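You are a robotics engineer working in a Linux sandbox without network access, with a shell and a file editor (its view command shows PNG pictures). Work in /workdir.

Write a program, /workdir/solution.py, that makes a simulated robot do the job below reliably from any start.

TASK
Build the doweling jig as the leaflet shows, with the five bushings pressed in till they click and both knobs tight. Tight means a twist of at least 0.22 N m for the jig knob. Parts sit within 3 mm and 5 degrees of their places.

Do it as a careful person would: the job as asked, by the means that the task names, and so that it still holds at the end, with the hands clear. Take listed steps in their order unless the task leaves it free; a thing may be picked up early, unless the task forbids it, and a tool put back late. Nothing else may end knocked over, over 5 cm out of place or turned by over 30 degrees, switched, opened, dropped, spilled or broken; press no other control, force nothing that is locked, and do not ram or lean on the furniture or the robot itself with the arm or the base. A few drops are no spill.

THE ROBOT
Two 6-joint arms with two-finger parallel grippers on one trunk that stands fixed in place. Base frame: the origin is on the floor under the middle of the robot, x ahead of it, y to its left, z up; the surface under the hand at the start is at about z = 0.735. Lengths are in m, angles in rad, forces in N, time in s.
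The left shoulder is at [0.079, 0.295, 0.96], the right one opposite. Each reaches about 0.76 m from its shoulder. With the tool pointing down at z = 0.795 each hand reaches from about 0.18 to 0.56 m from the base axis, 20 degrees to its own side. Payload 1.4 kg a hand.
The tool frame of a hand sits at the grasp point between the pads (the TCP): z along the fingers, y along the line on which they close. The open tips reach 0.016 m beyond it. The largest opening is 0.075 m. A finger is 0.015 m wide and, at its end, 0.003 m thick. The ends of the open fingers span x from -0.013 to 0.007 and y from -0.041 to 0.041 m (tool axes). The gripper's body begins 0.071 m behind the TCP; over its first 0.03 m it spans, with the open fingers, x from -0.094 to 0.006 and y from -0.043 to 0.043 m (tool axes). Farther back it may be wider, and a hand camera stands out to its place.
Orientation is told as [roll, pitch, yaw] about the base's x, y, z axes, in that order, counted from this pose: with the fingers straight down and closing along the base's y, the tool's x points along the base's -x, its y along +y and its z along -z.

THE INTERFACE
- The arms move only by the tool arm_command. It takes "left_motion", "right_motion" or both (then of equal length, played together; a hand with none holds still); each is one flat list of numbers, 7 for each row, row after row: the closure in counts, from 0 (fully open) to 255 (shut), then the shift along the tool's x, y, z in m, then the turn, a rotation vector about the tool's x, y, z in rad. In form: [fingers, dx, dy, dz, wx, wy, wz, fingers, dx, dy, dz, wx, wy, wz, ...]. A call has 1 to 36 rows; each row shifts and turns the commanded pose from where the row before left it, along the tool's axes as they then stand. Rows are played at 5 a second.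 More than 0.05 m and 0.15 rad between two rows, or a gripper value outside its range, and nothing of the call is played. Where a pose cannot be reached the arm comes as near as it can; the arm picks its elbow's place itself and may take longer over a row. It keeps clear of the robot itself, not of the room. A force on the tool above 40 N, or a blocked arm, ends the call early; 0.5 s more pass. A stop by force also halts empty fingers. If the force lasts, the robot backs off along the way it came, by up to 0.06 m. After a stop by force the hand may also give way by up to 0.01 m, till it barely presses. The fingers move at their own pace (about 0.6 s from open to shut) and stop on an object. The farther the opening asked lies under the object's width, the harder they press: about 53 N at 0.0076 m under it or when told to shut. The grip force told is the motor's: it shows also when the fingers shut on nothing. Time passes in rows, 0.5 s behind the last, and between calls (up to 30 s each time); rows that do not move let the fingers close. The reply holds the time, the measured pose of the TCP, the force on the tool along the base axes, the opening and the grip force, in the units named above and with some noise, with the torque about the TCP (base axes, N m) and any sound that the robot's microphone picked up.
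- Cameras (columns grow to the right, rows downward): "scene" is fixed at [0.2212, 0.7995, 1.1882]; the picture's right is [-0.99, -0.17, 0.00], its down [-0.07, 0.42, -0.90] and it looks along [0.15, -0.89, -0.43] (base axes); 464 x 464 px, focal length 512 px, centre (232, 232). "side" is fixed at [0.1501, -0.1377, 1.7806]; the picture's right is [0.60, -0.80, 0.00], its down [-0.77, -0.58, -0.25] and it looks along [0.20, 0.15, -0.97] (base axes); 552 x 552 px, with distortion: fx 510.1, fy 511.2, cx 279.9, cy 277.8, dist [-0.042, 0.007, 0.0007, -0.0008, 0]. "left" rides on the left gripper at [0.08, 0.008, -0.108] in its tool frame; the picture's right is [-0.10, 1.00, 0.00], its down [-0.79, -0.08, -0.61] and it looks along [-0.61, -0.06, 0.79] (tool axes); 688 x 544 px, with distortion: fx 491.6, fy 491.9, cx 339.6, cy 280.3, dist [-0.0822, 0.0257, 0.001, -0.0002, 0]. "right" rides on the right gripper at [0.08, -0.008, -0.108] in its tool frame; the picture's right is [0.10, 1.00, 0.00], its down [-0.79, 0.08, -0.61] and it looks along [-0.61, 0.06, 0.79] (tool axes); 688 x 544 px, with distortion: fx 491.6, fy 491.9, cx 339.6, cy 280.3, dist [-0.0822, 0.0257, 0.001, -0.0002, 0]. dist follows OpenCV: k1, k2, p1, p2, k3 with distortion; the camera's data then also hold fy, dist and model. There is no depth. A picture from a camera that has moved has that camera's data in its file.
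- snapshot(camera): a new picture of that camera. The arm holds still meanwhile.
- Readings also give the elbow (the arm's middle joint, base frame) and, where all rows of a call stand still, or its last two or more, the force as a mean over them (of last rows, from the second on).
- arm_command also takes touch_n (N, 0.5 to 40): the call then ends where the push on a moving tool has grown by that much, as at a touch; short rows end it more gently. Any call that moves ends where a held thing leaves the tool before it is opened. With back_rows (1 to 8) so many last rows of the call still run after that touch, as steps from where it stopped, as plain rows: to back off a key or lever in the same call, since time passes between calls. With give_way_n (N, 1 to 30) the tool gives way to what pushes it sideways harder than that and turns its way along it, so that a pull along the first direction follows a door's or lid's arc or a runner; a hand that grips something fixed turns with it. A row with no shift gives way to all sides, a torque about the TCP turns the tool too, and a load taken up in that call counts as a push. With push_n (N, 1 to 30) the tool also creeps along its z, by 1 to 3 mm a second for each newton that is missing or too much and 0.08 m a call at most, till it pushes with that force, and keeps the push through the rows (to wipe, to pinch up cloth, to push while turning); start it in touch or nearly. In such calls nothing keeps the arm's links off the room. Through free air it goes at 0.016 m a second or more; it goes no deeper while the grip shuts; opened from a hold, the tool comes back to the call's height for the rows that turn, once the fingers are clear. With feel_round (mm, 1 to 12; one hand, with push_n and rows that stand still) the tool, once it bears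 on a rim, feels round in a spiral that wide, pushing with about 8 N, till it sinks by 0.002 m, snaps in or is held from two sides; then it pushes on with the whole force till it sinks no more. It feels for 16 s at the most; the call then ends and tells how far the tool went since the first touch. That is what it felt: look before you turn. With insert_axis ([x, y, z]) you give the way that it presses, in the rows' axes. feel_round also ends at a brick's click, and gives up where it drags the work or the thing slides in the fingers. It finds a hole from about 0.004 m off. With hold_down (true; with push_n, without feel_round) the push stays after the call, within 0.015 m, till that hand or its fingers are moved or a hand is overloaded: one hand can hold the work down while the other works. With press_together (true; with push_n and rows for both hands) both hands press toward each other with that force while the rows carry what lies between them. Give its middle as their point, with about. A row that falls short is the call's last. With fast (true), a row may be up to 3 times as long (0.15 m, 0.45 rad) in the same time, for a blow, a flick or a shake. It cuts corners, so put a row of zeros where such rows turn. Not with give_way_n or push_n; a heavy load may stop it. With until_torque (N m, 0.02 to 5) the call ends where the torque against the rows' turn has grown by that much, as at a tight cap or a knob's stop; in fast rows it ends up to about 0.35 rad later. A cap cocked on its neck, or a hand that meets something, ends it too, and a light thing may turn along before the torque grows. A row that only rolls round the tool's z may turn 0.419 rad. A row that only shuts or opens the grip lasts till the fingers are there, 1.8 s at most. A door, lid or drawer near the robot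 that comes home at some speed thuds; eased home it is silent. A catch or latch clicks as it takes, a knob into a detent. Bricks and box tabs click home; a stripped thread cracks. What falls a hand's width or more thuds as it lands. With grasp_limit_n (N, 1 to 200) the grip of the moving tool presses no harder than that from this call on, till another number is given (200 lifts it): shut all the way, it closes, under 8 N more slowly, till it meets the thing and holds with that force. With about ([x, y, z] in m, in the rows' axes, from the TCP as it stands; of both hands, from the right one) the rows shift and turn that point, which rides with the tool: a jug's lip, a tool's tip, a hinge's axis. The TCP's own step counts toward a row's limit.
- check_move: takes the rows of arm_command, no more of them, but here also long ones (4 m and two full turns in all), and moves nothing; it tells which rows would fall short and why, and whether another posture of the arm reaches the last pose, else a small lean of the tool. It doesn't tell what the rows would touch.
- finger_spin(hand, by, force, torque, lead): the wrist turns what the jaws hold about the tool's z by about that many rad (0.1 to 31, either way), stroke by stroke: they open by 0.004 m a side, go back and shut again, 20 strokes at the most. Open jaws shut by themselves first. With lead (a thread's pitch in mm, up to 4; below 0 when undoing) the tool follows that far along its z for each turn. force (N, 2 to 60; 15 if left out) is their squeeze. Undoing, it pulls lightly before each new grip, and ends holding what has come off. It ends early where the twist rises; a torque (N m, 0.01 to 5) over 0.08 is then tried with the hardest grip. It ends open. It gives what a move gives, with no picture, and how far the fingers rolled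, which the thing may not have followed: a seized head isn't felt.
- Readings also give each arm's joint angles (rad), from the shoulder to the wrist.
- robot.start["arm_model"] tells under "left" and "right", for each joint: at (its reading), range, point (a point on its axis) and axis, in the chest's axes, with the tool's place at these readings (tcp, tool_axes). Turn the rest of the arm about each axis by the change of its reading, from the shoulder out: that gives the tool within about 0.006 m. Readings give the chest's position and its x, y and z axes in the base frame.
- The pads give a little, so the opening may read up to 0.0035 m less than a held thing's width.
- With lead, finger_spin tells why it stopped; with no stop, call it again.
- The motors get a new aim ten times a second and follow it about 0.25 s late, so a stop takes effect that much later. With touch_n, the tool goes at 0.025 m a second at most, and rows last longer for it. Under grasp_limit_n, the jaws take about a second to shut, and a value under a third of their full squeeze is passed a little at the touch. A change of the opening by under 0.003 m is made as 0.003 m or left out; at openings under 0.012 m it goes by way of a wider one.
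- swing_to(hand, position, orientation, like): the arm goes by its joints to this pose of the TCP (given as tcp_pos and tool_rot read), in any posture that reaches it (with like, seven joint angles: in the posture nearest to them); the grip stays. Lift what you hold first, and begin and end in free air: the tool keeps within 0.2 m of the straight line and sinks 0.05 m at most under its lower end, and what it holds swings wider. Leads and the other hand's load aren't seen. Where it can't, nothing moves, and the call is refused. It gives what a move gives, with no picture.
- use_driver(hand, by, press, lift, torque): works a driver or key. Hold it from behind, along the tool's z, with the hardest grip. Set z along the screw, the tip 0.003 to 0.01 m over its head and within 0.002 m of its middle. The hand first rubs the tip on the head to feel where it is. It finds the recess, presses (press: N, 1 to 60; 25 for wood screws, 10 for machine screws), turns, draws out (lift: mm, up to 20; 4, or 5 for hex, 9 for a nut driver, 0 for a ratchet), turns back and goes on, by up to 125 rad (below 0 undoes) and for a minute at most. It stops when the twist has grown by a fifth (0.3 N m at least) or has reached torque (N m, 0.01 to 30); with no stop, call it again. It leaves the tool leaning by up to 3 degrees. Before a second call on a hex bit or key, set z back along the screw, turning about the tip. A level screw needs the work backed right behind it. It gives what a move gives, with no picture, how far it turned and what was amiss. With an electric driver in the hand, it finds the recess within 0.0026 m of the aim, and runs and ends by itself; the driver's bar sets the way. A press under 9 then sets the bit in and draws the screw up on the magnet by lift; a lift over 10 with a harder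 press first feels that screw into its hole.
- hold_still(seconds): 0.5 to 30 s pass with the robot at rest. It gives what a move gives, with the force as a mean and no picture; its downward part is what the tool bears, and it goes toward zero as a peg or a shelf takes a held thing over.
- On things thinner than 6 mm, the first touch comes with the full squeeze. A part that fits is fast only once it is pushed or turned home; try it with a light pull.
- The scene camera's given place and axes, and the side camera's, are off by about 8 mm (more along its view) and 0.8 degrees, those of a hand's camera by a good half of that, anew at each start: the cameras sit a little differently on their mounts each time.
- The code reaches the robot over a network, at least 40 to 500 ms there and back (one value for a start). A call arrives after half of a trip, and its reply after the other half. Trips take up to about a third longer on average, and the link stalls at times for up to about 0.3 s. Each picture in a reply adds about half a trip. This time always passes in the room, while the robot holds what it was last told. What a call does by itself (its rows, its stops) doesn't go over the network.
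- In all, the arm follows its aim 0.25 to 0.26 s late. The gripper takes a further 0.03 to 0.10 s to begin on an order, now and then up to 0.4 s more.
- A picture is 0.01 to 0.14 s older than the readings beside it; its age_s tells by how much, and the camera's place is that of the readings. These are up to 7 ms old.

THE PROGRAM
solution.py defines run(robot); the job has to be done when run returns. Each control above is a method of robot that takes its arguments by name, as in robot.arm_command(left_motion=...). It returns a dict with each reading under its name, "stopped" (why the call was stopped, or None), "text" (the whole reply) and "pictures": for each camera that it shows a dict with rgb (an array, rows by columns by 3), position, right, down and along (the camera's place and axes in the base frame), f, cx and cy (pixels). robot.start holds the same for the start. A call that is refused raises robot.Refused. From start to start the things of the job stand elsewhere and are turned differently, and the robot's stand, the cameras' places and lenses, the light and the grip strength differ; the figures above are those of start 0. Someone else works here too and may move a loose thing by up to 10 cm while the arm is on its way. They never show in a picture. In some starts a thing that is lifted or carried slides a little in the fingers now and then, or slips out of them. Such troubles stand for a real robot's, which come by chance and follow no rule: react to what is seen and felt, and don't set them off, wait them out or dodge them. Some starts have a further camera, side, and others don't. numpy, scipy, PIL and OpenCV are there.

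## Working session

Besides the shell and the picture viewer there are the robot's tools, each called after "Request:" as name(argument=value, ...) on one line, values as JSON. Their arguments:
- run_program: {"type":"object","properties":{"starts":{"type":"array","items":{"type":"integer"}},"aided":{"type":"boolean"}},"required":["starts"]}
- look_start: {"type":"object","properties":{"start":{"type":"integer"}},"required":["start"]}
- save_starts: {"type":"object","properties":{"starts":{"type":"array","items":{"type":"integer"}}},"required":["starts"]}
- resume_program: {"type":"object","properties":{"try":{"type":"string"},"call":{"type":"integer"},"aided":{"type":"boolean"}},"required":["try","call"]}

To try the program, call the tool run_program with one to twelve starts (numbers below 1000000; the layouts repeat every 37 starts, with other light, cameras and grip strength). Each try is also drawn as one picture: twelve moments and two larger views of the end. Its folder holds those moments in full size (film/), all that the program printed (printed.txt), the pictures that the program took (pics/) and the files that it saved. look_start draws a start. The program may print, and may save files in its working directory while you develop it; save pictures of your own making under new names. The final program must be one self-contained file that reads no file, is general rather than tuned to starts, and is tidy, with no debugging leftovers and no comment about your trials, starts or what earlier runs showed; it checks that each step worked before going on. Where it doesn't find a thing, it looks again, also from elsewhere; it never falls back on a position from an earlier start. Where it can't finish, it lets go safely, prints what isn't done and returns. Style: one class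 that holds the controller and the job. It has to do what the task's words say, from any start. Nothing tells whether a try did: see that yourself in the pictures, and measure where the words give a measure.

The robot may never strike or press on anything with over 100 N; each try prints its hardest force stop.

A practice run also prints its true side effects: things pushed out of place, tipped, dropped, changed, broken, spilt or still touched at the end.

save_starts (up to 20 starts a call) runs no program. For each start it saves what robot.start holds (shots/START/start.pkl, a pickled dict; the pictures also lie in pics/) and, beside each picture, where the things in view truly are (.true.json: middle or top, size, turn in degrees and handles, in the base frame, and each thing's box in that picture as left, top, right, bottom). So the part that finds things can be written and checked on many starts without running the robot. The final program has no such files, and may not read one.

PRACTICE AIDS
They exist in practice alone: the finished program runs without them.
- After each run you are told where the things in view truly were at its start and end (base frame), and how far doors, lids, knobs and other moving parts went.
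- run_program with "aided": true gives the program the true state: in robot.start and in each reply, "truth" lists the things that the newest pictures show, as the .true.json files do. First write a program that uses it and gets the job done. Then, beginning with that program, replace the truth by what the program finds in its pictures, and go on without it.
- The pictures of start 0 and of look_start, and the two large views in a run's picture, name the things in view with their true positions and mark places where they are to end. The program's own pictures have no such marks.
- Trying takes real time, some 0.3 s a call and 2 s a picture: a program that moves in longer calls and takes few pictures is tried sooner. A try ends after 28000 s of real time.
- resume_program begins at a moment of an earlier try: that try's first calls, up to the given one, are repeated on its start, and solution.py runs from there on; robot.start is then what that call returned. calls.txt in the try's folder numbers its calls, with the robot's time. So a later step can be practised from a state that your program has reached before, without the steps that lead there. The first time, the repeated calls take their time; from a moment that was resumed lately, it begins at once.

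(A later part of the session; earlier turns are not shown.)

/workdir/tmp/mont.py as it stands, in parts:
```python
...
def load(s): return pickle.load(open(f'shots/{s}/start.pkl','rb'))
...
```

```bash
cd /workdir; cat > tmp/lay.py <<'E'
import pickle, numpy as np, cv2
T=pickle.load(open('tmp/T.pkl','rb'))
col={'jig bed':(120,170,220),'jig fence':(30,40,90),'jig stop':(40,40,220),'guide bar':(150,220,230),'turned spacer':(0,130,230),'thick jig washer':(200,200,200),'small drill bushing':(0,200,255),'medium drill bushing':(255,100,0),'large drill bushing':(0,0,0),'jig knob':(70,70,70),'bushing holder':(80,160,200)}
S=330
ims=[]
for s in range(37):
    im=np.full((220,330,3),255,np.uint8)
    def px(x,y): return (int((0.38-y)*S),int((0.78-x)*S))
    for t in T[s]:
        if t['name'] not in col: continue
        c=np.array(t['centre'][:2]); a=np.radians(t['yaw']); R=np.array([[np.cos(a),-np.sin(a)],[np.sin(a),np.cos(a)]])
        h=np.array(t['size'][:2])/2
        P=[px(*(c+R@(h*k))) for k in ([1,1],[1,-1],[-1,-1],[-1,1])]
        cv2.fillPoly(im,[np.array(P)],col[t['name']])
    for y in(0.3,-0.3): cv2.circle(im,px(0.15,y),3,(255,0,255),-1)
    cv2.putText(im,str(s),(3,15),0,0.5,(0,0,0)); cv2.rectangle(im,(0,0),(329,219),(0,0,0))
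    ims.append(im)
while len(ims)%5: ims.append(ims[0]*0)
m=np.vstack([np.hstack(ims[i:i+5]) for i in range(0,len(ims),5)])
cv2.imwrite('tmp/m.png',m)
E
python3 tmp/lay.py; python3 - <<'E'
import cv2
im=cv2.imread('/workdir/shots/6/pics/000_side.png')
cv2.imwrite('/workdir/tmp/a.png',cv2.resize(im[15:180,185:430],None,fx=5,fy=5,interpolation=cv2.INTER_CUBIC))
E
```

```text
(no output)
```

View /workdir/tmp/m.png

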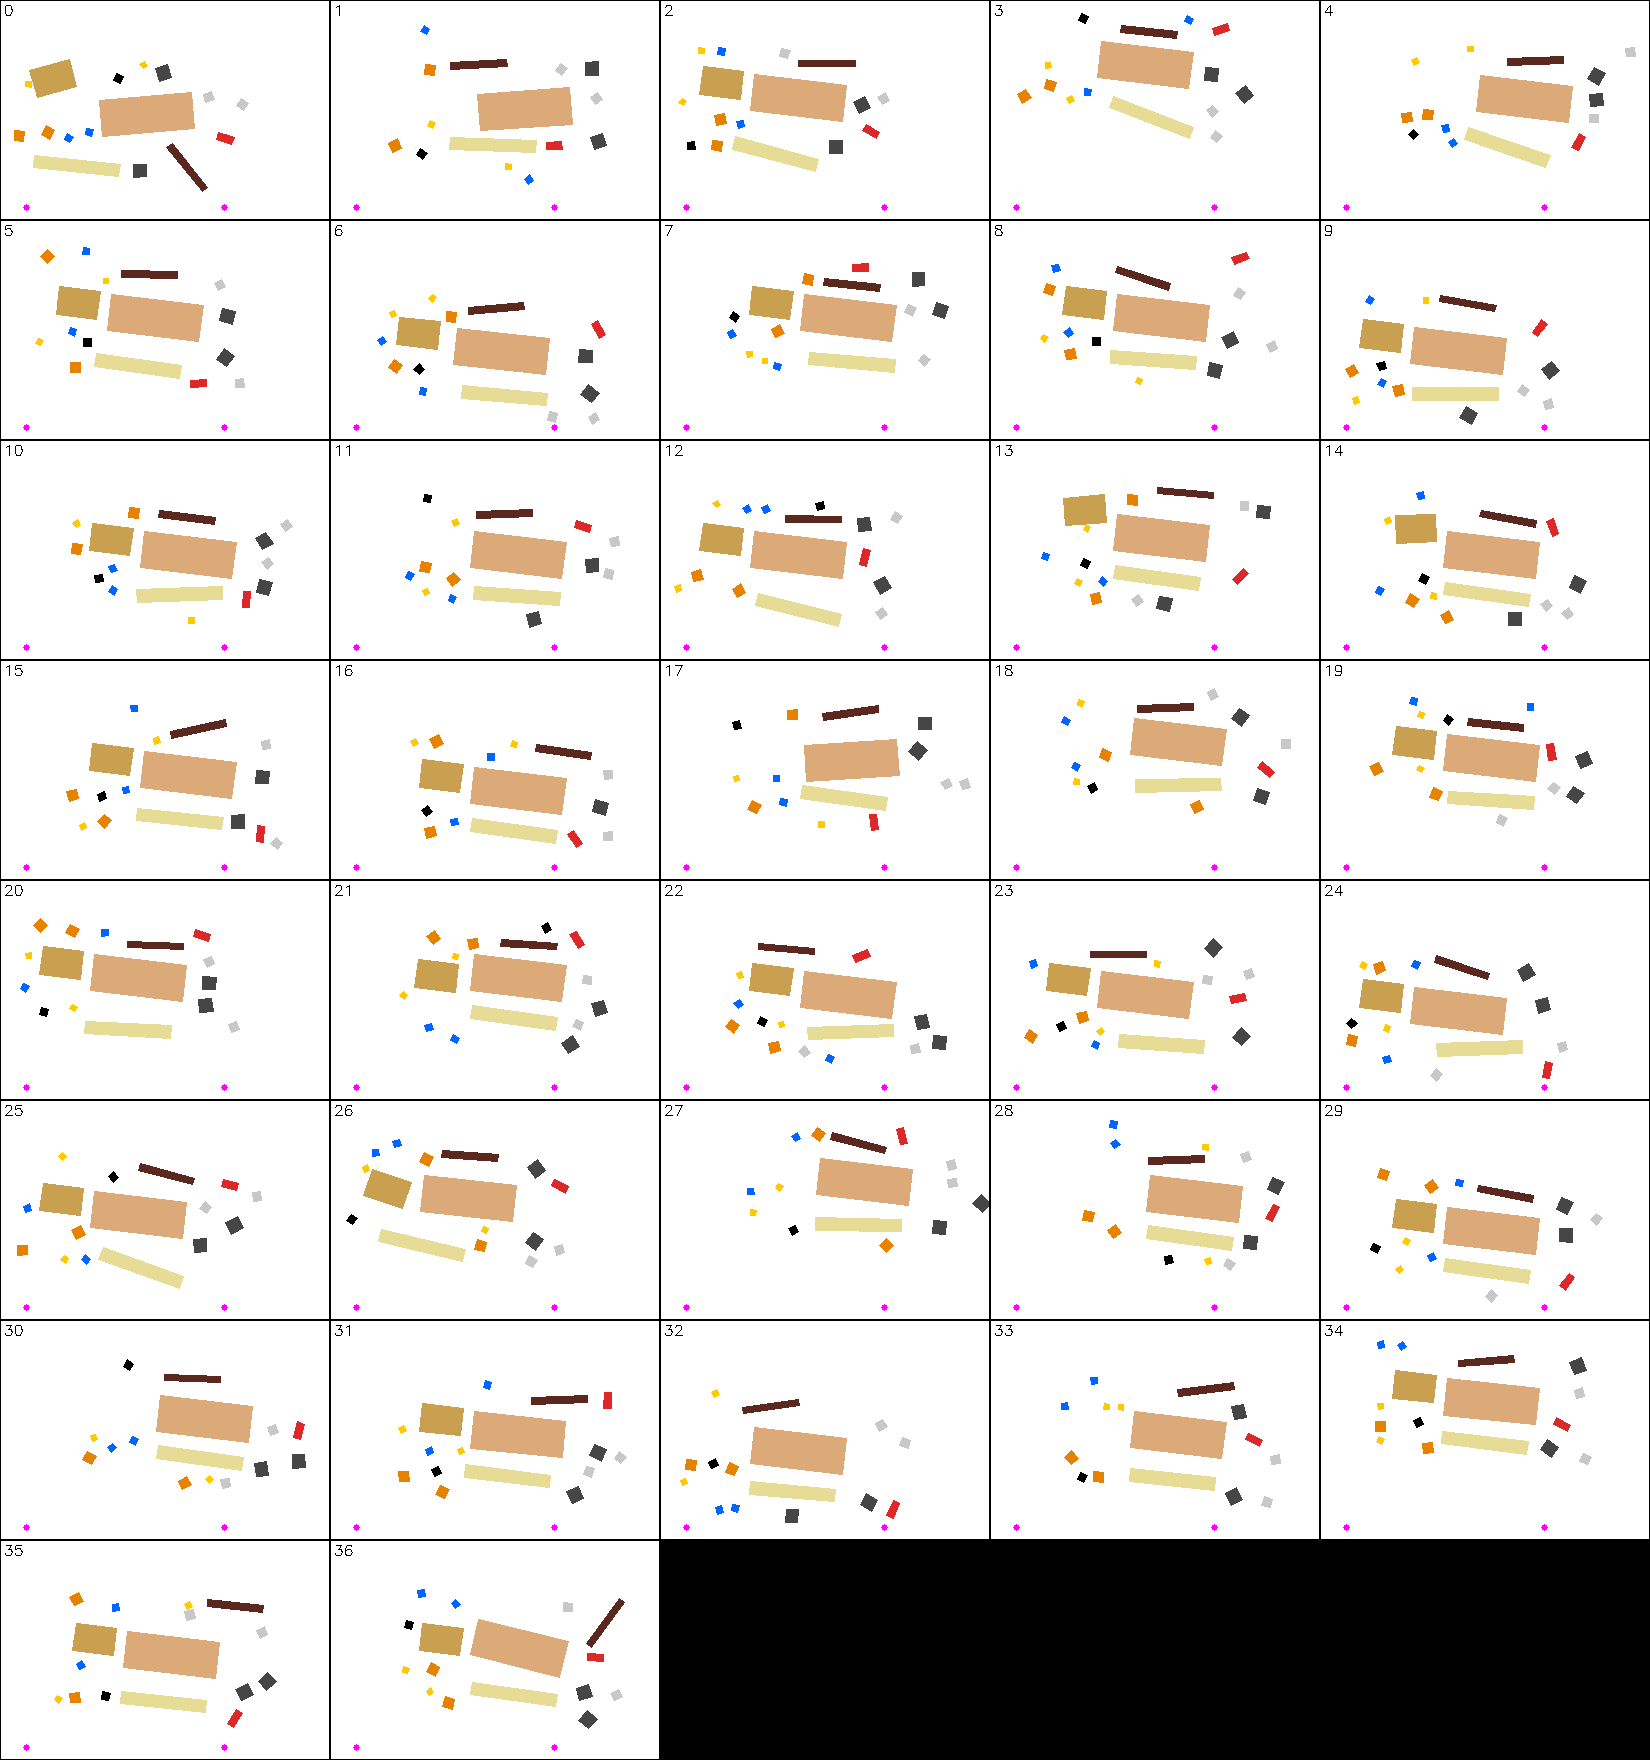

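View /workdir/runs/003_start6/pics/000_side.png

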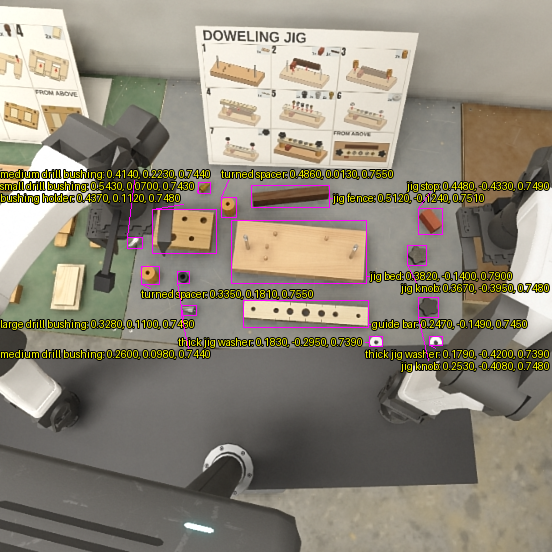

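```bash
cd /workdir; mkdir -p dev; cat > dev/base.py <<'E'
import numpy as np, cv2, time, pickle, os
from scipy.spatial.transform import Rotation as Rot
np.set_printoptions(precision=4, suppress=True, linewidth=160)
R0=np.diag([-1.,1.,-1.])
def rpy2R(r): return Rot.from_euler('xyz',r).as_matrix()@R0
def R2rpy(R): return Rot.from_matrix(R@R0).as_euler('xyz')
def rv(R): return Rot.from_matrix(R).as_rotvec()
def Rv(v): return Rot.from_rotvec(v).as_matrix()
class X:
    def __init__(s,robot):
        s.r=robot; s.last=robot.start
        s.cmd={h:s.pose(h) for h in('left','right')}
        s.g={h:0 for h in('left','right')}
        s.log=[]
    def pose(s,h): return np.array(s.last[h+'_tcp_pos']),rpy2R(s.last[h+'_tool_rot'])
    def rows(s,h,p,R,g,step=0.04,astep=0.12,hold=0):
        p0,Ra=s.cmd[h]
        w=rv(Ra.T@R); n=int(max(1,np.ceil(np.linalg.norm(p-p0)/step),np.ceil(np.linalg.norm(w)/astep)))
        out=[]
        for i in range(n):
            Ri=Ra@Rv(w*i/n)
            out.append([g,*(Ri.T@(p-p0)/n),*(w/n)])
        out+=[[g,0,0,0,0,0,0]]*hold
        return out
    def move(s,h,p=None,R=None,g=None,step=0.04,astep=0.12,hold=0,v=True,**kw):
        p=s.cmd[h][0] if p is None else np.array(p,float)
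        R=s.cmd[h][1] if R is None else (np.array(R) if np.ndim(R)==2 else rpy2R(R))
        g=s.g[h] if g is None else g
        rows=s.rows(h,p,R,g,step,astep,hold)
        for i in range(0,len(rows),36):
            s.last=s.r.arm_command(**{h+'_motion':[float(x) for r in rows[i:i+36] for x in r]},**kw)
        s.cmd[h]=(p,R); s.g[h]=g
        if v: s.show(h)
        return s.last
    def show(s,h):
        q,Q=s.pose(h); p,R=s.cmd[h]; L=s.last
        print(f"t={L['t']} {h} pos",q,'err',(q-p)*1000,'rerr',np.degrees(rv(Q@R.T)).round(2),'F',L[h+'_force'],'T',L[h+'_torque'],'w',L[h+'_gripper_width'],L[h+'_grasp_force'],'stop',L['stopped'],'pics',list(L.get('pictures',{})))
    def snap(s,c,tag=''):
        o=s.r.snapshot(camera=c); s.log.append((tag,c,o)); return o
    def save(s): pickle.dump(s.log,open('log.pkl','wb'))
E
cat > dev/e1.py <<'E'
def run(robot):
    print(os.getcwd(), os.listdir('.'), [a for a in dir(robot) if not a.startswith('_')])
    x=X(robot)
    print(robot.start.keys()); print(robot.start.get('truth'))
    o=x.move('right',[0.36,-0.15,0.96],[0,0,0]); print(o['text']); print(o.keys())
    o=x.snap('right'); print(o['text']); print(o.keys())
    x.move('right',[0.50,-0.15,0.96],[0,-0.2,0]); x.snap('right')
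    x.move('right',[0.55,-0.10,0.96],[0,-0.5,0]); x.snap('right')
    x.move('right',[0.55,-0.22,0.96],[0,-0.5,0]); x.snap('right')
    x.move('right',[0.55,-0.22,0.90],[0,-0.5,0]); x.snap('right')
    x.move('right',[0.55,-0.10,0.90],[0,-0.5,0]); x.snap('right')
    x.move('right',[0.40,-0.14,0.92],[0,0,0]); x.snap('right')
    x.move('right',[0.35,-0.14,0.92],[0,0.5,0]); x.snap('right')
    x.move('right',g=255,hold=4); x.snap('right')
    x.save()
E
cat > mk.sh <<'E'
#!/bin/bash
cat /workdir/dev/base.py /workdir/dev/$1.py > /workdir/solution.py
E
chmod +x mk.sh; ./mk.sh e1
```

```text
(no output)
```

Request:
run_program(starts=[6], aided=true)

```text
start 6: the program ran to its end; ended at 16 s after 18 calls; force stops 0; side effects: none; picture: runs/004_start6/film.png
truly, at the start (base frame, m): jig bed middle [0.382, -0.14, 0.79], turned -96.0 degrees; jig fence middle [0.512, -0.124, 0.751], turned -85.0 degrees; jig stop middle [0.448, -0.433, 0.749], turned 121.0 degrees; guide bar middle [0.247, -0.149, 0.745], turned -95.0 degrees; turned spacer middle [0.486, 0.013, 0.755], turned -91.0 degrees; thick jig washer middle [0.179, -0.42, 0.739], turned -55.0 degrees; turned spacer middle [0.335, 0.181, 0.755], turned 52.0 degrees; thick jig washer middle [0.183, -0.295, 0.739], turned -103.0 degrees; small drill bushing middle [0.543, 0.07, 0.743], turned -41.0 degrees; medium drill bushing middle [0.414, 0.223, 0.744], turned 132.0 degrees; large drill bushing middle [0.328, 0.11, 0.748], turned -45.0 degrees; medium drill bushing middle [0.26, 0.098, 0.744], turned 79.0 degrees; small drill bushing middle [0.495, 0.189, 0.743], turned 22.0 degrees; jig knob middle [0.367, -0.395, 0.748], turned 87.0 degrees; jig knob middle [0.253, -0.408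, 0.748], turned -129.0 degrees; bushing holder middle [0.437, 0.112, 0.748], turned -96.0 degrees
truly, at the end (base frame, m): jig bed middle [0.382, -0.14, 0.79], turned -96.0 degrees; jig fence middle [0.512, -0.124, 0.751], turned -85.0 degrees; jig stop middle [0.448, -0.433, 0.749], turned 121.0 degrees; guide bar middle [0.247, -0.149, 0.745], turned -95.0 degrees; turned spacer middle [0.486, 0.013, 0.755], turned -91.0 degrees; thick jig washer middle [0.179, -0.42, 0.739], turned -55.0 degrees; turned spacer middle [0.335, 0.181, 0.755], turned 52.0 degrees; thick jig washer middle [0.183, -0.295, 0.739], turned -103.0 degrees; small drill bushing middle [0.543, 0.07, 0.743], turned -41.0 degrees; medium drill bushing middle [0.414, 0.223, 0.744], turned 132.0 degrees; large drill bushing middle [0.328, 0.11, 0.748], turned -45.0 degrees; medium drill bushing middle [0.26, 0.098, 0.744], turned 79.0 degrees; small drill bushing middle [0.495, 0.189, 0.743], turned 22.0 degrees; jig knob middle [0.367, -0.395, 0.748], turned 87.0 degrees; jig knob middle [0.253, -0.408, 0.748], turned -129.0 degrees; bushing holder middle [0.437, 0.112, 0.748], turned -96.0 degrees
98, 0.1273, 1.0038]
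left_tool_rot: [0.002, -0.007, -0.004]
left_force: [-0.2, -0.4, 0.4]
left_torque: [0.0, 0.01, -0.01]
left_gripper_width: 0.075
left_grasp_force: 0.0
left_joint angles: [0.534, 0.265, 0.0, 1.428, 1.443, 1.576, 0.532]
left_elbow: [0.1371, 0.2551, 1.2149]
right_tcp_pos: [0.3587, -0.1537, 0.9587]
right_tool_rot: [0.002, 0.002, 0.002]
right_force: [-1.5, -0.7, -0.9]
right_torque: [-0.02, -0.04, 0.04]
right_gripper_width: 0.075
right_grasp_force: 0.1
right_joint angles: [0.401, 0.391, 0.0, 1.442, 1.311, 1.569, 0.4]
right_elbow: [0.171, -0.2532, 1.2041]
right joints allow a turn about the tool's z of: [1.571, -2.618]
chest position: [-0.0001, 0.0001, 0.9599]
chest axes: [[1.0, 0.0, 0.0], [0.0, 1.0, 0.0], [0.0, 0.0, 1.0]]
dict_keys(['stopped', 'text', 't', 'left_tcp_pos', 'left_tool_rot', 'left_force', 'left_torque', 'left_gripper_width', 'left_grasp_force', 'left_joint angles', 'left_elbow', 'right_tcp_pos', 'right_tool_rot', 'right_force', 'right_torque', 'right_gripper_width', 'right_grasp_force', 'right_joint angles', 'right_elbow', "right joints allow a turn about the tool's z of", 'chest position', 'chest axes', 'truth', 'pictures'])
taken
dict_keys(['stopped', 'text', 'taken', 'truth', 'pictures'])
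t=4.1 right pos [ 0.4988 -0.1494  0.9637] err [-1.2  0.6  3.7] rerr [ 0.5  -0.4  -0.12] F [3.2, 0.5, 1.2] T [0.03, 0.06, 0.01] w 0.075 0.0 stop None pics []
t=5.6 right pos [ 0.5507 -0.1036  0.9596] err [ 0.7 -3.6 -0.4] rerr [0.1  0.46 0.05] F [4.7, 2.5, 2.1] T [-0.03, 0.04, 0.0] w 0.075 0.2 stop None pics []
t=7.2 right pos [ 0.5516 -0.219   0.9602] err [1.6 1.  0.2] rerr [-0.1   0.46 -0.17] F [0.3, 1.0, 0.3] T [0.0, 0.02, -0.05] w 0.075 0.1 stop None pics []
t=8.5 right pos [ 0.5524 -0.2199  0.9058] err [2.4 0.1 5.8] rerr [-0.   -0.34 -0.23] F [1.6, 0.1, 1.1] T [-0.02, 0.08, -0.01] w 0.075 0.0 stop None pics []
t=10.0 right pos [ 0.5501 -0.1002  0.9018] err [ 0.1 -0.2  1.8] rerr [0.25 0.06 0.14] F [-5.2, -1.7, -1.2] T [-0.03, -0.05, 0.02] w 0.075 0.1 stop None pics []
t=12.0 right pos [ 0.4042 -0.14    0.919 ] err [ 4.2  0.  -1. ] rerr [-0.4  -0.11  0.11] F [3.6, 0.4, 0.1] T [0.03, -0.02, 0.01] w 0.075 0.0 stop None pics []
t=13.8 right pos [ 0.3682 -0.1414  0.919 ] err [18.2 -1.4 -1. ] rerr [ -0.27 -12.15   0.11] F [-1.6, -0.7, -0.4] T [0.0, 0.0, 0.03] w 0.075 0.1 stop None pics []
t=16.1 right pos [ 0.3682 -0.141   0.9179] err [18.2 -1.  -2.1] rerr [ -0.04 -11.75   0.14] F [-0.4, 0.4, 0.0] T [-0.05, 0.02, 0.0] w 0.0 45.0 stop None pics []
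```

```bash
cd /workdir; ls -R runs/004_start6; head -c 1500 runs/004_start6/printed.txt; cat runs/004_start6/calls.txt
```

```text
runs/004_start6:
calls.txt
film
film.png
log.pkl
pics
printed.txt
solution.py

runs/004_start6/film:
00_0s.png
01_0s.png
02_6s.png
03_6s.png
04_6s.png
05_6s.png
06_12s.png
07_12s.png
08_12s.png
09_12s.png
10_16s.png
11_16s.png

runs/004_start6/pics:
000_left.json
000_left.png
000_right.json
000_right.png
000_scene.json
000_scene.png
000_side.json
000_side.png
002_right.json
002_right.png
004_right.json
004_right.png
007_right.json
007_right.png
009_right.json
009_right.png
011_right.json
011_right.png
013_right.json
013_right.png
016_right.json
016_right.png
018_right.json
018_right.png
020_right.json
020_right.png
/workdir/runs/004_start6 ['.link', 'solution.py', 'printed.txt', 'pics'] ['Refused', 'start']
dict_keys(['stopped', 'text', 't', 'left_tcp_pos', 'left_tool_rot', 'left_force', 'left_torque', 'left_gripper_width', 'left_grasp_force', 'left_joint angles', 'left_elbow', 'right_tcp_pos', 'right_tool_rot', 'right_force', 'right_torque', 'right_gripper_width', 'right_grasp_force', 'right_joint angles', 'right_elbow', 'chest position', 'chest axes', 'truth', 'pictures', 'arm_model'])
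[{'name': 'jig bed', 'centre': [0.382, -0.14, 0.79], 'size': [0.28, 0.11, 0.109], 'yaw': -96.0, 'tilt': 0, 'foot_top_z': [0.735, 0.844]}, {'name': 'jig fence', 'centre': [0.512, -0.124, 0.751], 'size': [0.17, 0.02, 0.032], 'yaw': -85.0, 'tilt': 0, 'foot_top_z': [0.735, 0.767]}, {'name': 'jig stop', 'centre': [0.448, -0.433, 0.749], 'size': [0.022, 0.048, 0.028], 'yaw': 121.0, 'tilt': 0, 'foot_top_z': [0.735, 0.763]}, {'name': 'guide bar', 'centre': [0.247, -0.149, 0.745], 'size': [0.26, 0.038, 0.02], 'yaw': -95.0, 'tilt': 0, 'foot_top_z': [0.735, 0.755]}, {'name': 'turned spacer', 'centre': [0.486, 0.013, 0.755], 'size': [0.03, 0.03, 0.04], 'yaw': -91.0, 'tilt': 0, 'foot_top_z': [0.735, 0.775]}, {'name': 'thick jig washer', 'centre': [0.179, -0.42, 0.739], 'size': [0.026, 0.026, 0.008], 'yaw': -55.0, 'tilt': 0, 'foot_top_z': [0.735, 0.743]}, {'name': 'turned spacer', 'centre': [0.335, 0.181, 0.755], 'size': [0.03, 0.03, 0.04], 'yaw': 52.0, 'tilt': 0, 'foot_top_z': [0.735, 0.775]}, {'name': 'thick jig wa1 2.3 s arm_command
2 2.5 s snapshot
3 4.1 s arm_command
4 4.3 s snapshot
5 5.6 s arm_command
6 5.8 s snapshot
7 7.2 s arm_command
8 7.3 s snapshot
9 8.5 s arm_command
10 8.7 s snapshot
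11 10.0 s arm_command
12 10.2 s snapshot
13 12.0 s arm_command
14 12.2 s snapshot
15 13.8 s arm_command
16 13.9 s snapshot
17 16.1 s arm_command
18 16.3 s snapshot
```

View /workdir/runs/004_start6/film.png

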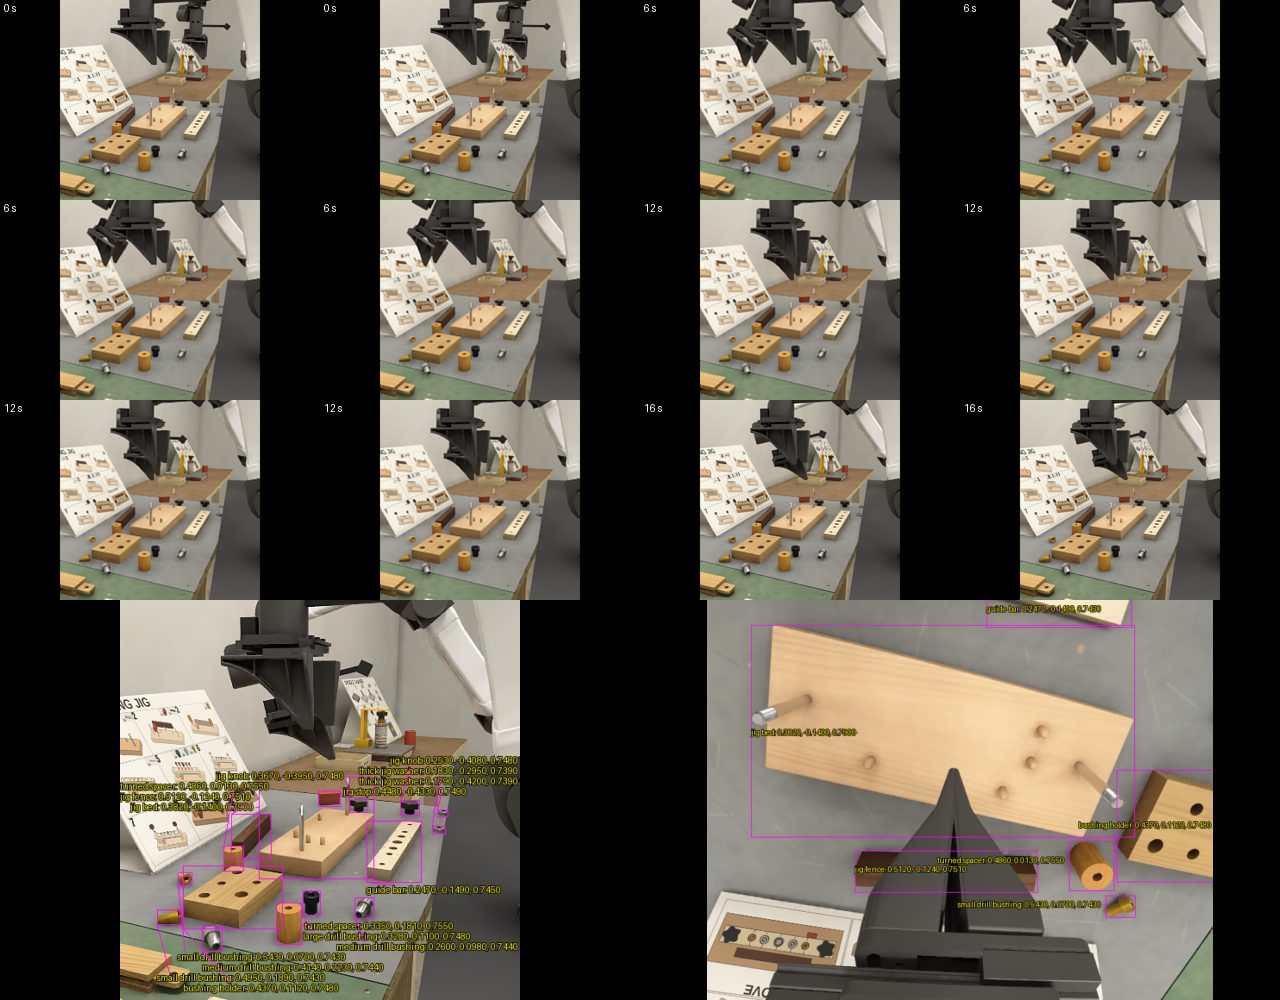

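```bash
cd /workdir; cat > mont.py <<'E'
import sys,cv2,numpy as np
# usage: mont.py out cols scale rot files...
out,cols,sc,rot=sys.argv[1],int(sys.argv[2]),float(sys.argv[3]),int(sys.argv[4])
ims=[]
for f in sys.argv[5:]:
    im=cv2.imread(f)
    if rot: im=im[::-1,::-1].copy()
    im=cv2.resize(im,None,fx=sc,fy=sc,interpolation=cv2.INTER_AREA if sc<1 else cv2.INTER_CUBIC)
    cv2.putText(im,f.split('/')[-1][:-4],(3,15),0,0.5,(255,0,255),1)
    ims.append(im)
H=max(i.shape[0] for i in ims);W=max(i.shape[1] for i in ims)
ims=[np.pad(i,((0,H-i.shape[0]),(0,W-i.shape[1]),(0,0))) for i in ims]
while len(ims)%cols: ims.append(ims[0]*0)
cv2.imwrite(out,np.vstack([np.hstack(ims[i:i+cols]) for i in range(0,len(ims),cols)]))
E
P=runs/004_start6/pics; python3 mont.py tmp/m.png 2 1 1 $P/004_right.png $P/007_right.png $P/009_right.png $P/011_right.png $P/013_right.png $P/016_right.png
```

```text
(no output)
```

View /workdir/tmp/m.png

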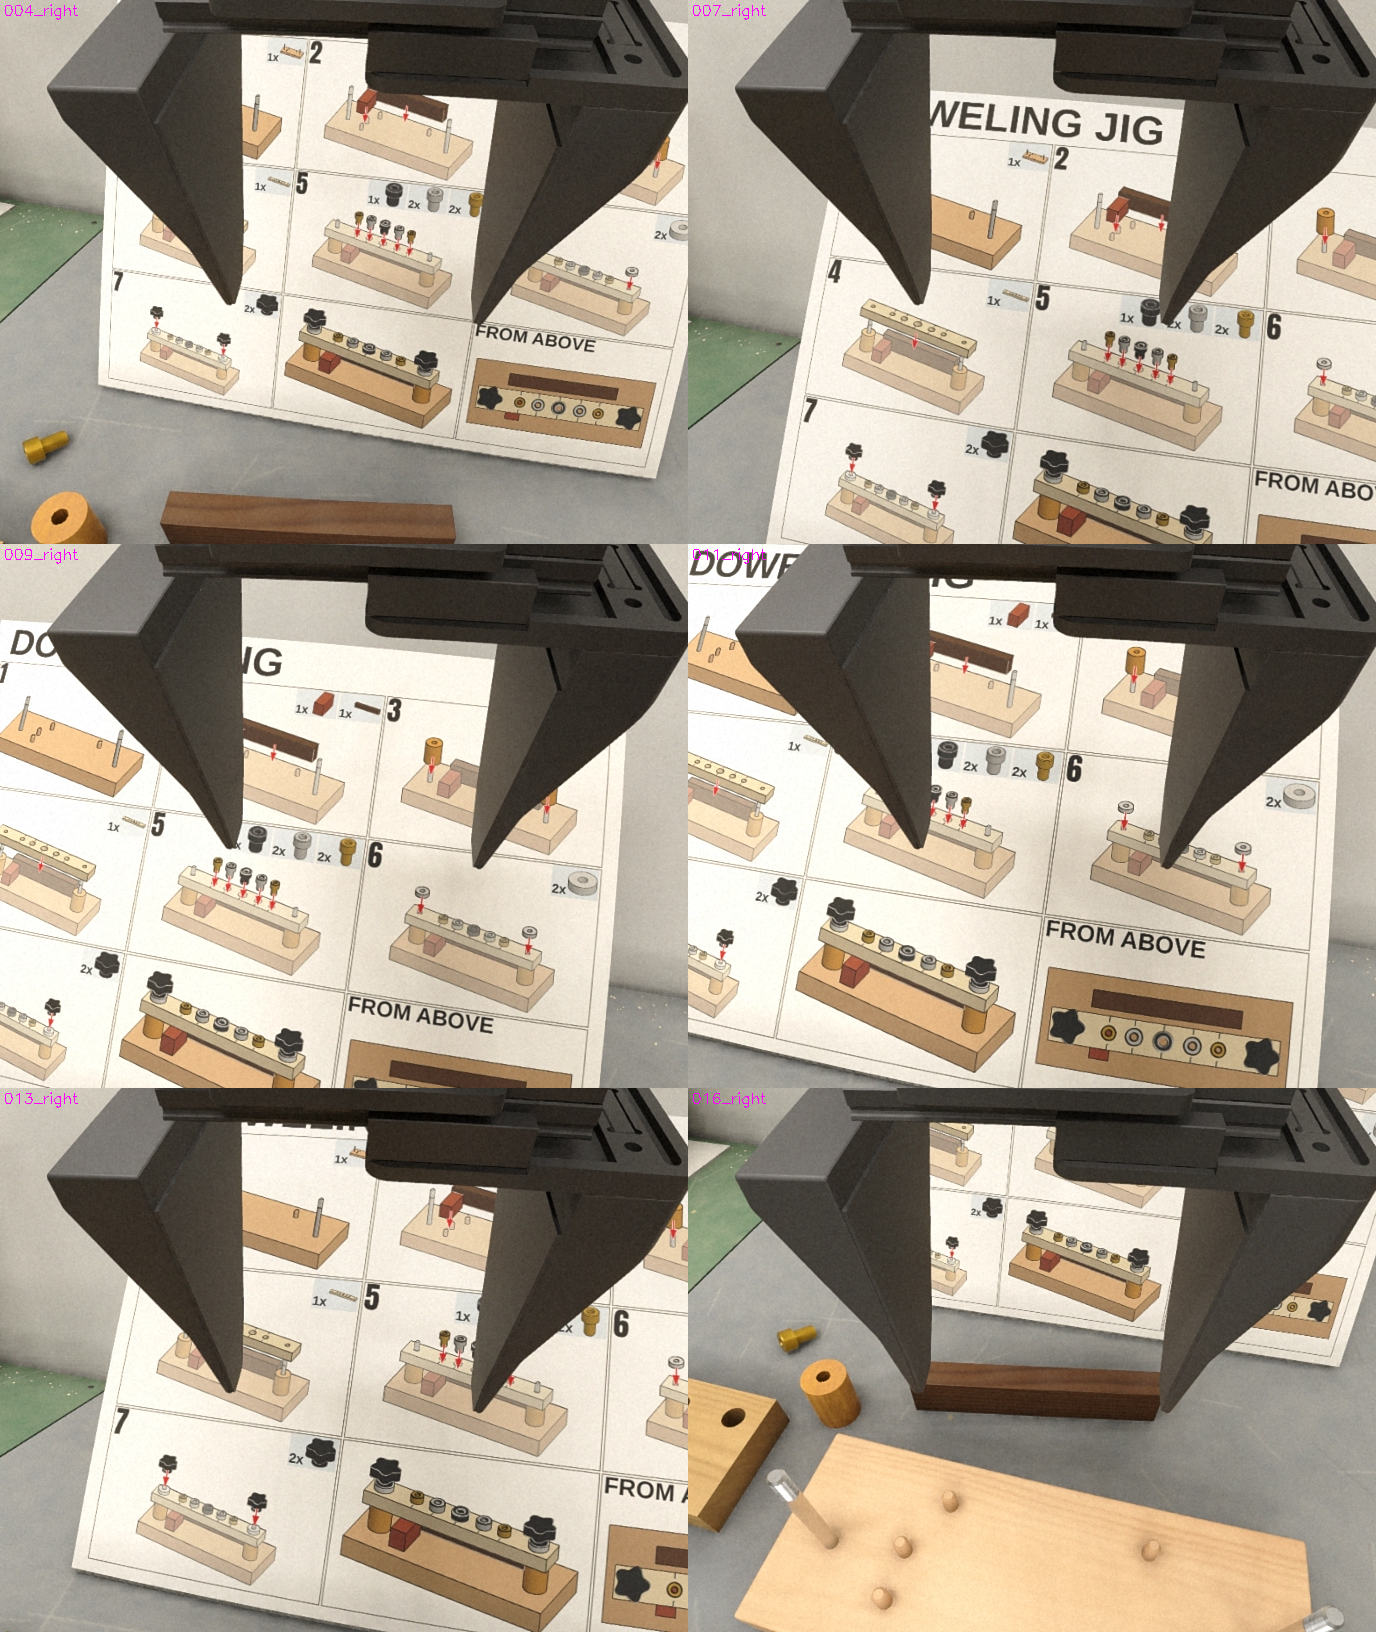

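```bash
cd /workdir; python3 - <<'E'
import pickle,numpy as np
L=pickle.load(open('runs/004_start6/log.pkl','rb'))
t,c,o=L[-1]
print(o['text'],o['taken'],o['truth']); print({k:v for k,v in o['pictures']['right'].items() if k!='rgb'})
np.set_printoptions(precision=4,suppress=True)
from scipy.spatial.transform import Rotation as Rot
for s in (0,1,2,6):
  d=pickle.load(open(f'shots/{s}/start.pkl','rb'))
  for h in('left','right'):
    m=d['arm_model'][h]; at=np.array(m['at']); P=np.array(m['point']); A=np.array(m['axis']); tcp=np.array(m['tcp']); Rt=np.array(m['tool_axes']).T
    q=np.array([0,0,0,np.pi/2,np.pi/2,np.pi/2,0])
    for i in range(7):
        if i==2: continue
        R=Rot.from_rotvec(A[i]/np.linalg.norm(A[i])*(q[i]-at[i])).as_matrix()
        for j in range(i+1,7): P[j]=P[i]+R@(P[j]-P[i]); A[j]=R@A[j]
        tcp=P[i]+R@(tcp-P[i]); Rt=R@Rt
    if s==0: print(h,P,A,tcp,Rt,sep='\n')
    else: print(h,tcp)
E
cat runs/004_start6/pics/018_right.json; ls -la runs/004_start6/ runs/004_start6/.link
```

```text
taken  [{'name': 'jig bed', 'centre': [0.382, -0.14, 0.79], 'size': [0.28, 0.11, 0.109], 'yaw': -96.0, 'tilt': 0, 'foot_top_z': [0.735, 0.844]}, {'name': 'jig fence', 'centre': [0.512, -0.124, 0.751], 'size': [0.17, 0.02, 0.032], 'yaw': -85.0, 'tilt': 0, 'foot_top_z': [0.735, 0.767]}, {'name': 'jig stop', 'centre': [0.448, -0.433, 0.749], 'size': [0.022, 0.048, 0.028], 'yaw': 121.0, 'tilt': 0, 'foot_top_z': [0.735, 0.763]}, {'name': 'guide bar', 'centre': [0.247, -0.149, 0.745], 'size': [0.26, 0.038, 0.02], 'yaw': -95.0, 'tilt': 0, 'foot_top_z': [0.735, 0.755]}, {'name': 'turned spacer', 'centre': [0.486, 0.013, 0.755], 'size': [0.03, 0.03, 0.04], 'yaw': -91.0, 'tilt': 0, 'foot_top_z': [0.735, 0.775]}, {'name': 'thick jig washer', 'centre': [0.179, -0.42, 0.739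], 'size': [0.026, 0.026, 0.008], 'yaw': -55.0, 'tilt': 0, 'foot_top_z': [0.735, 0.743]}, {'name': 'turned spacer', 'centre': [0.335, 0.181, 0.755], 'size': [0.03, 0.03, 0.04], 'yaw': 52.0, 'tilt': 0, 'foot_top_z': [0.735, 0.775]}, {'name': 'thick jig washer', 'centre': [0.183, -0.295, 0.739], 'size': [0.026, 0.026, 0.008], 'yaw': -103.0, 'tilt': 0, 'foot_top_z': [0.735, 0.743]}, {'name': 'small drill bushing', 'centre': [0.543, 0.07, 0.743], 'size': [0.017, 0.017, 0.027], 'yaw': -41.0, 'tilt': 79, 'foot_top_z': [0.732, 0.754]}, {'name': 'medium drill bushing', 'centre': [0.414, 0.223, 0.744], 'size': [0.02, 0.02, 0.027], 'yaw': 132.0, 'tilt': 79, 'foot_top_z': [0.732, 0.757]}, {'name': 'large drill bushing', 'centre': [0.328, 0.11, 0.748], 'size': [0.023, 0.023, 0.027], 'yaw': -45.0, 'tilt': 0, 'foot_top_z': [0.735, 0.762]}, {'name': 'medium drill bushing', 'centre': [0.26, 0.098, 0.744], 'size': [0.02, 0.02, 0.027], 'yaw': 79.0, 'tilt': 79, 'foot_top_z': [0.732, 0.757]}, {'name': 'small drill bushing', 'centre': [0.495, 0.189, 0.743], 'size': [0.017, 0.017, 0.027], 'yaw': 22.0, 'tilt': 79, 'foot_top_z': [0.732, 0.754]}, {'name': 'jig knob', 'centre': [0.367, -0.395, 0.748], 'size': [0.04, 0.038, 0.026], 'yaw': 87.0, 'tilt': 0, 'foot_top_z': [0.735, 0.761]}, {'name': 'jig knob', 'centre': [0.253, -0.408, 0.748], 'size': [0.04, 0.038, 0.026], 'yaw': -129.0, 'tilt': 0, 'foot_top_z': [0.735, 0.761]}, {'name': 'bushing holder', 'centre': [0.437, 0.112, 0.748], 'size': [0.124, 0.084, 0.026], 'yaw': -96.0, 'tilt': 0, 'foot_top_z': [0.735, 0.761]}]
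{'position': array([ 0.3225, -0.1489,  1.0434]), 'right': array([-0.0959,  0.995 ,  0.0271]), 'down': array([0.9309, 0.08  , 0.3565]), 'along': array([ 0.3526,  0.0594, -0.9339]), 'f': 491.6, 'cx': 339.6, 'cy': 280.3, 'fy': 491.9, 'dist': array([-0.0822,  0.0257,  0.001 , -0.0002,  0.    ]), 'model': 'radial', 'age_s': 0.104}
left
[[ 0.06    0.3    -0.0409]
 [ 0.08    0.2999 -0.    ]
 [ 0.08    0.2999 -0.    ]
 [ 0.08    0.2999  0.2639]
 [ 0.3249  0.2999  0.324 ]
 [ 0.3645  0.3     0.25  ]
 [ 0.3249  0.3     0.2147]]
[[ 0.      0.     -1.    ]
 [ 0.0001  1.      0.    ]
 [ 0.      0.      0.    ]
 [ 0.0001  1.     -0.    ]
 [ 0.0001  1.     -0.    ]
 [ 1.     -0.0001  0.0001]
 [-0.0001  0.      1.    ]]
[0.281  0.3    0.0837]
[[-1.      0.0001  0.0001]
 [ 0.0001  1.     -0.    ]
 [-0.0001  0.0001 -1.    ]]
right
[[ 0.06   -0.3    -0.0409]
 [ 0.08   -0.3     0.    ]
 [ 0.08   -0.3     0.    ]
 [ 0.08   -0.3     0.264 ]
 [ 0.325  -0.3     0.324 ]
 [ 0.3645 -0.3     0.25  ]
 [ 0.325  -0.3     0.2147]]
[[ 0.      0.      1.    ]
 [-0.      1.      0.    ]
 [ 0.      0.      0.    ]
 [-0.      1.      0.    ]
 [-0.      1.      0.    ]
 [-1.     -0.      0.0001]
 [-0.0001 -0.0001 -1.    ]]
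[ 0.281  -0.3     0.0837]
[[-1.     -0.0001 -0.0001]
 [-0.      1.     -0.0001]
 [ 0.0001 -0.0001 -1.    ]]
left [0.281  0.3    0.0837]
right [ 0.281  -0.3001  0.0837]
left [0.281  0.2999 0.0837]
right [ 0.281  -0.3     0.0837]
left [0.281  0.3    0.0837]
right [ 0.281  -0.3     0.0837]
{"position": [0.3216, -0.1487, 1.0442], "right": [-0.0957, 0.9952, 0.023], "down": [0.9282, 0.0809, 0.3631], "along": [0.3595, 0.0562, -0.9314], "f": 491.6, "cx": 339.6, "cy": 280.3, "fy": 491.9, "dist": [-0.0822, 0.0257, 0.001, -0.0002, 0], "model": "radial", "age_s": 0.105}runs/004_start6/:
total 10784
drwxr-xr-x 4 agent agent     4096 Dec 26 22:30 .
drwxr-xr-x 4 agent agent     4096 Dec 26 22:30 ..
-rw-r--r-- 1 agent agent      350 Jan  1  1970 calls.txt
drwxr-xr-x 2 agent agent     4096 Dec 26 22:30 film
-rw-r--r-- 1 agent agent   876009 Jan  1  1970 film.png
-rw-r--r-- 1 agent agent 10131013 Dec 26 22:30 log.pkl
drwxr-xr-x 2 agent agent     4096 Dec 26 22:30 pics
-rw-r--r-- 1 agent agent     5500 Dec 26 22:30 printed.txt
-rw-r--r-- 1 agent agent     2846 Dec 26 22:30 solution.pyls: cannot access 'runs/004_start6/.link': No such file or directory
```

```bash
cd /workdir; python3 mont.py tmp/m.png 3 0.8 1 shots/{2,4,5,8,10,12,13,14,15}/pics/000_left.png
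```

```text
(no output)
```

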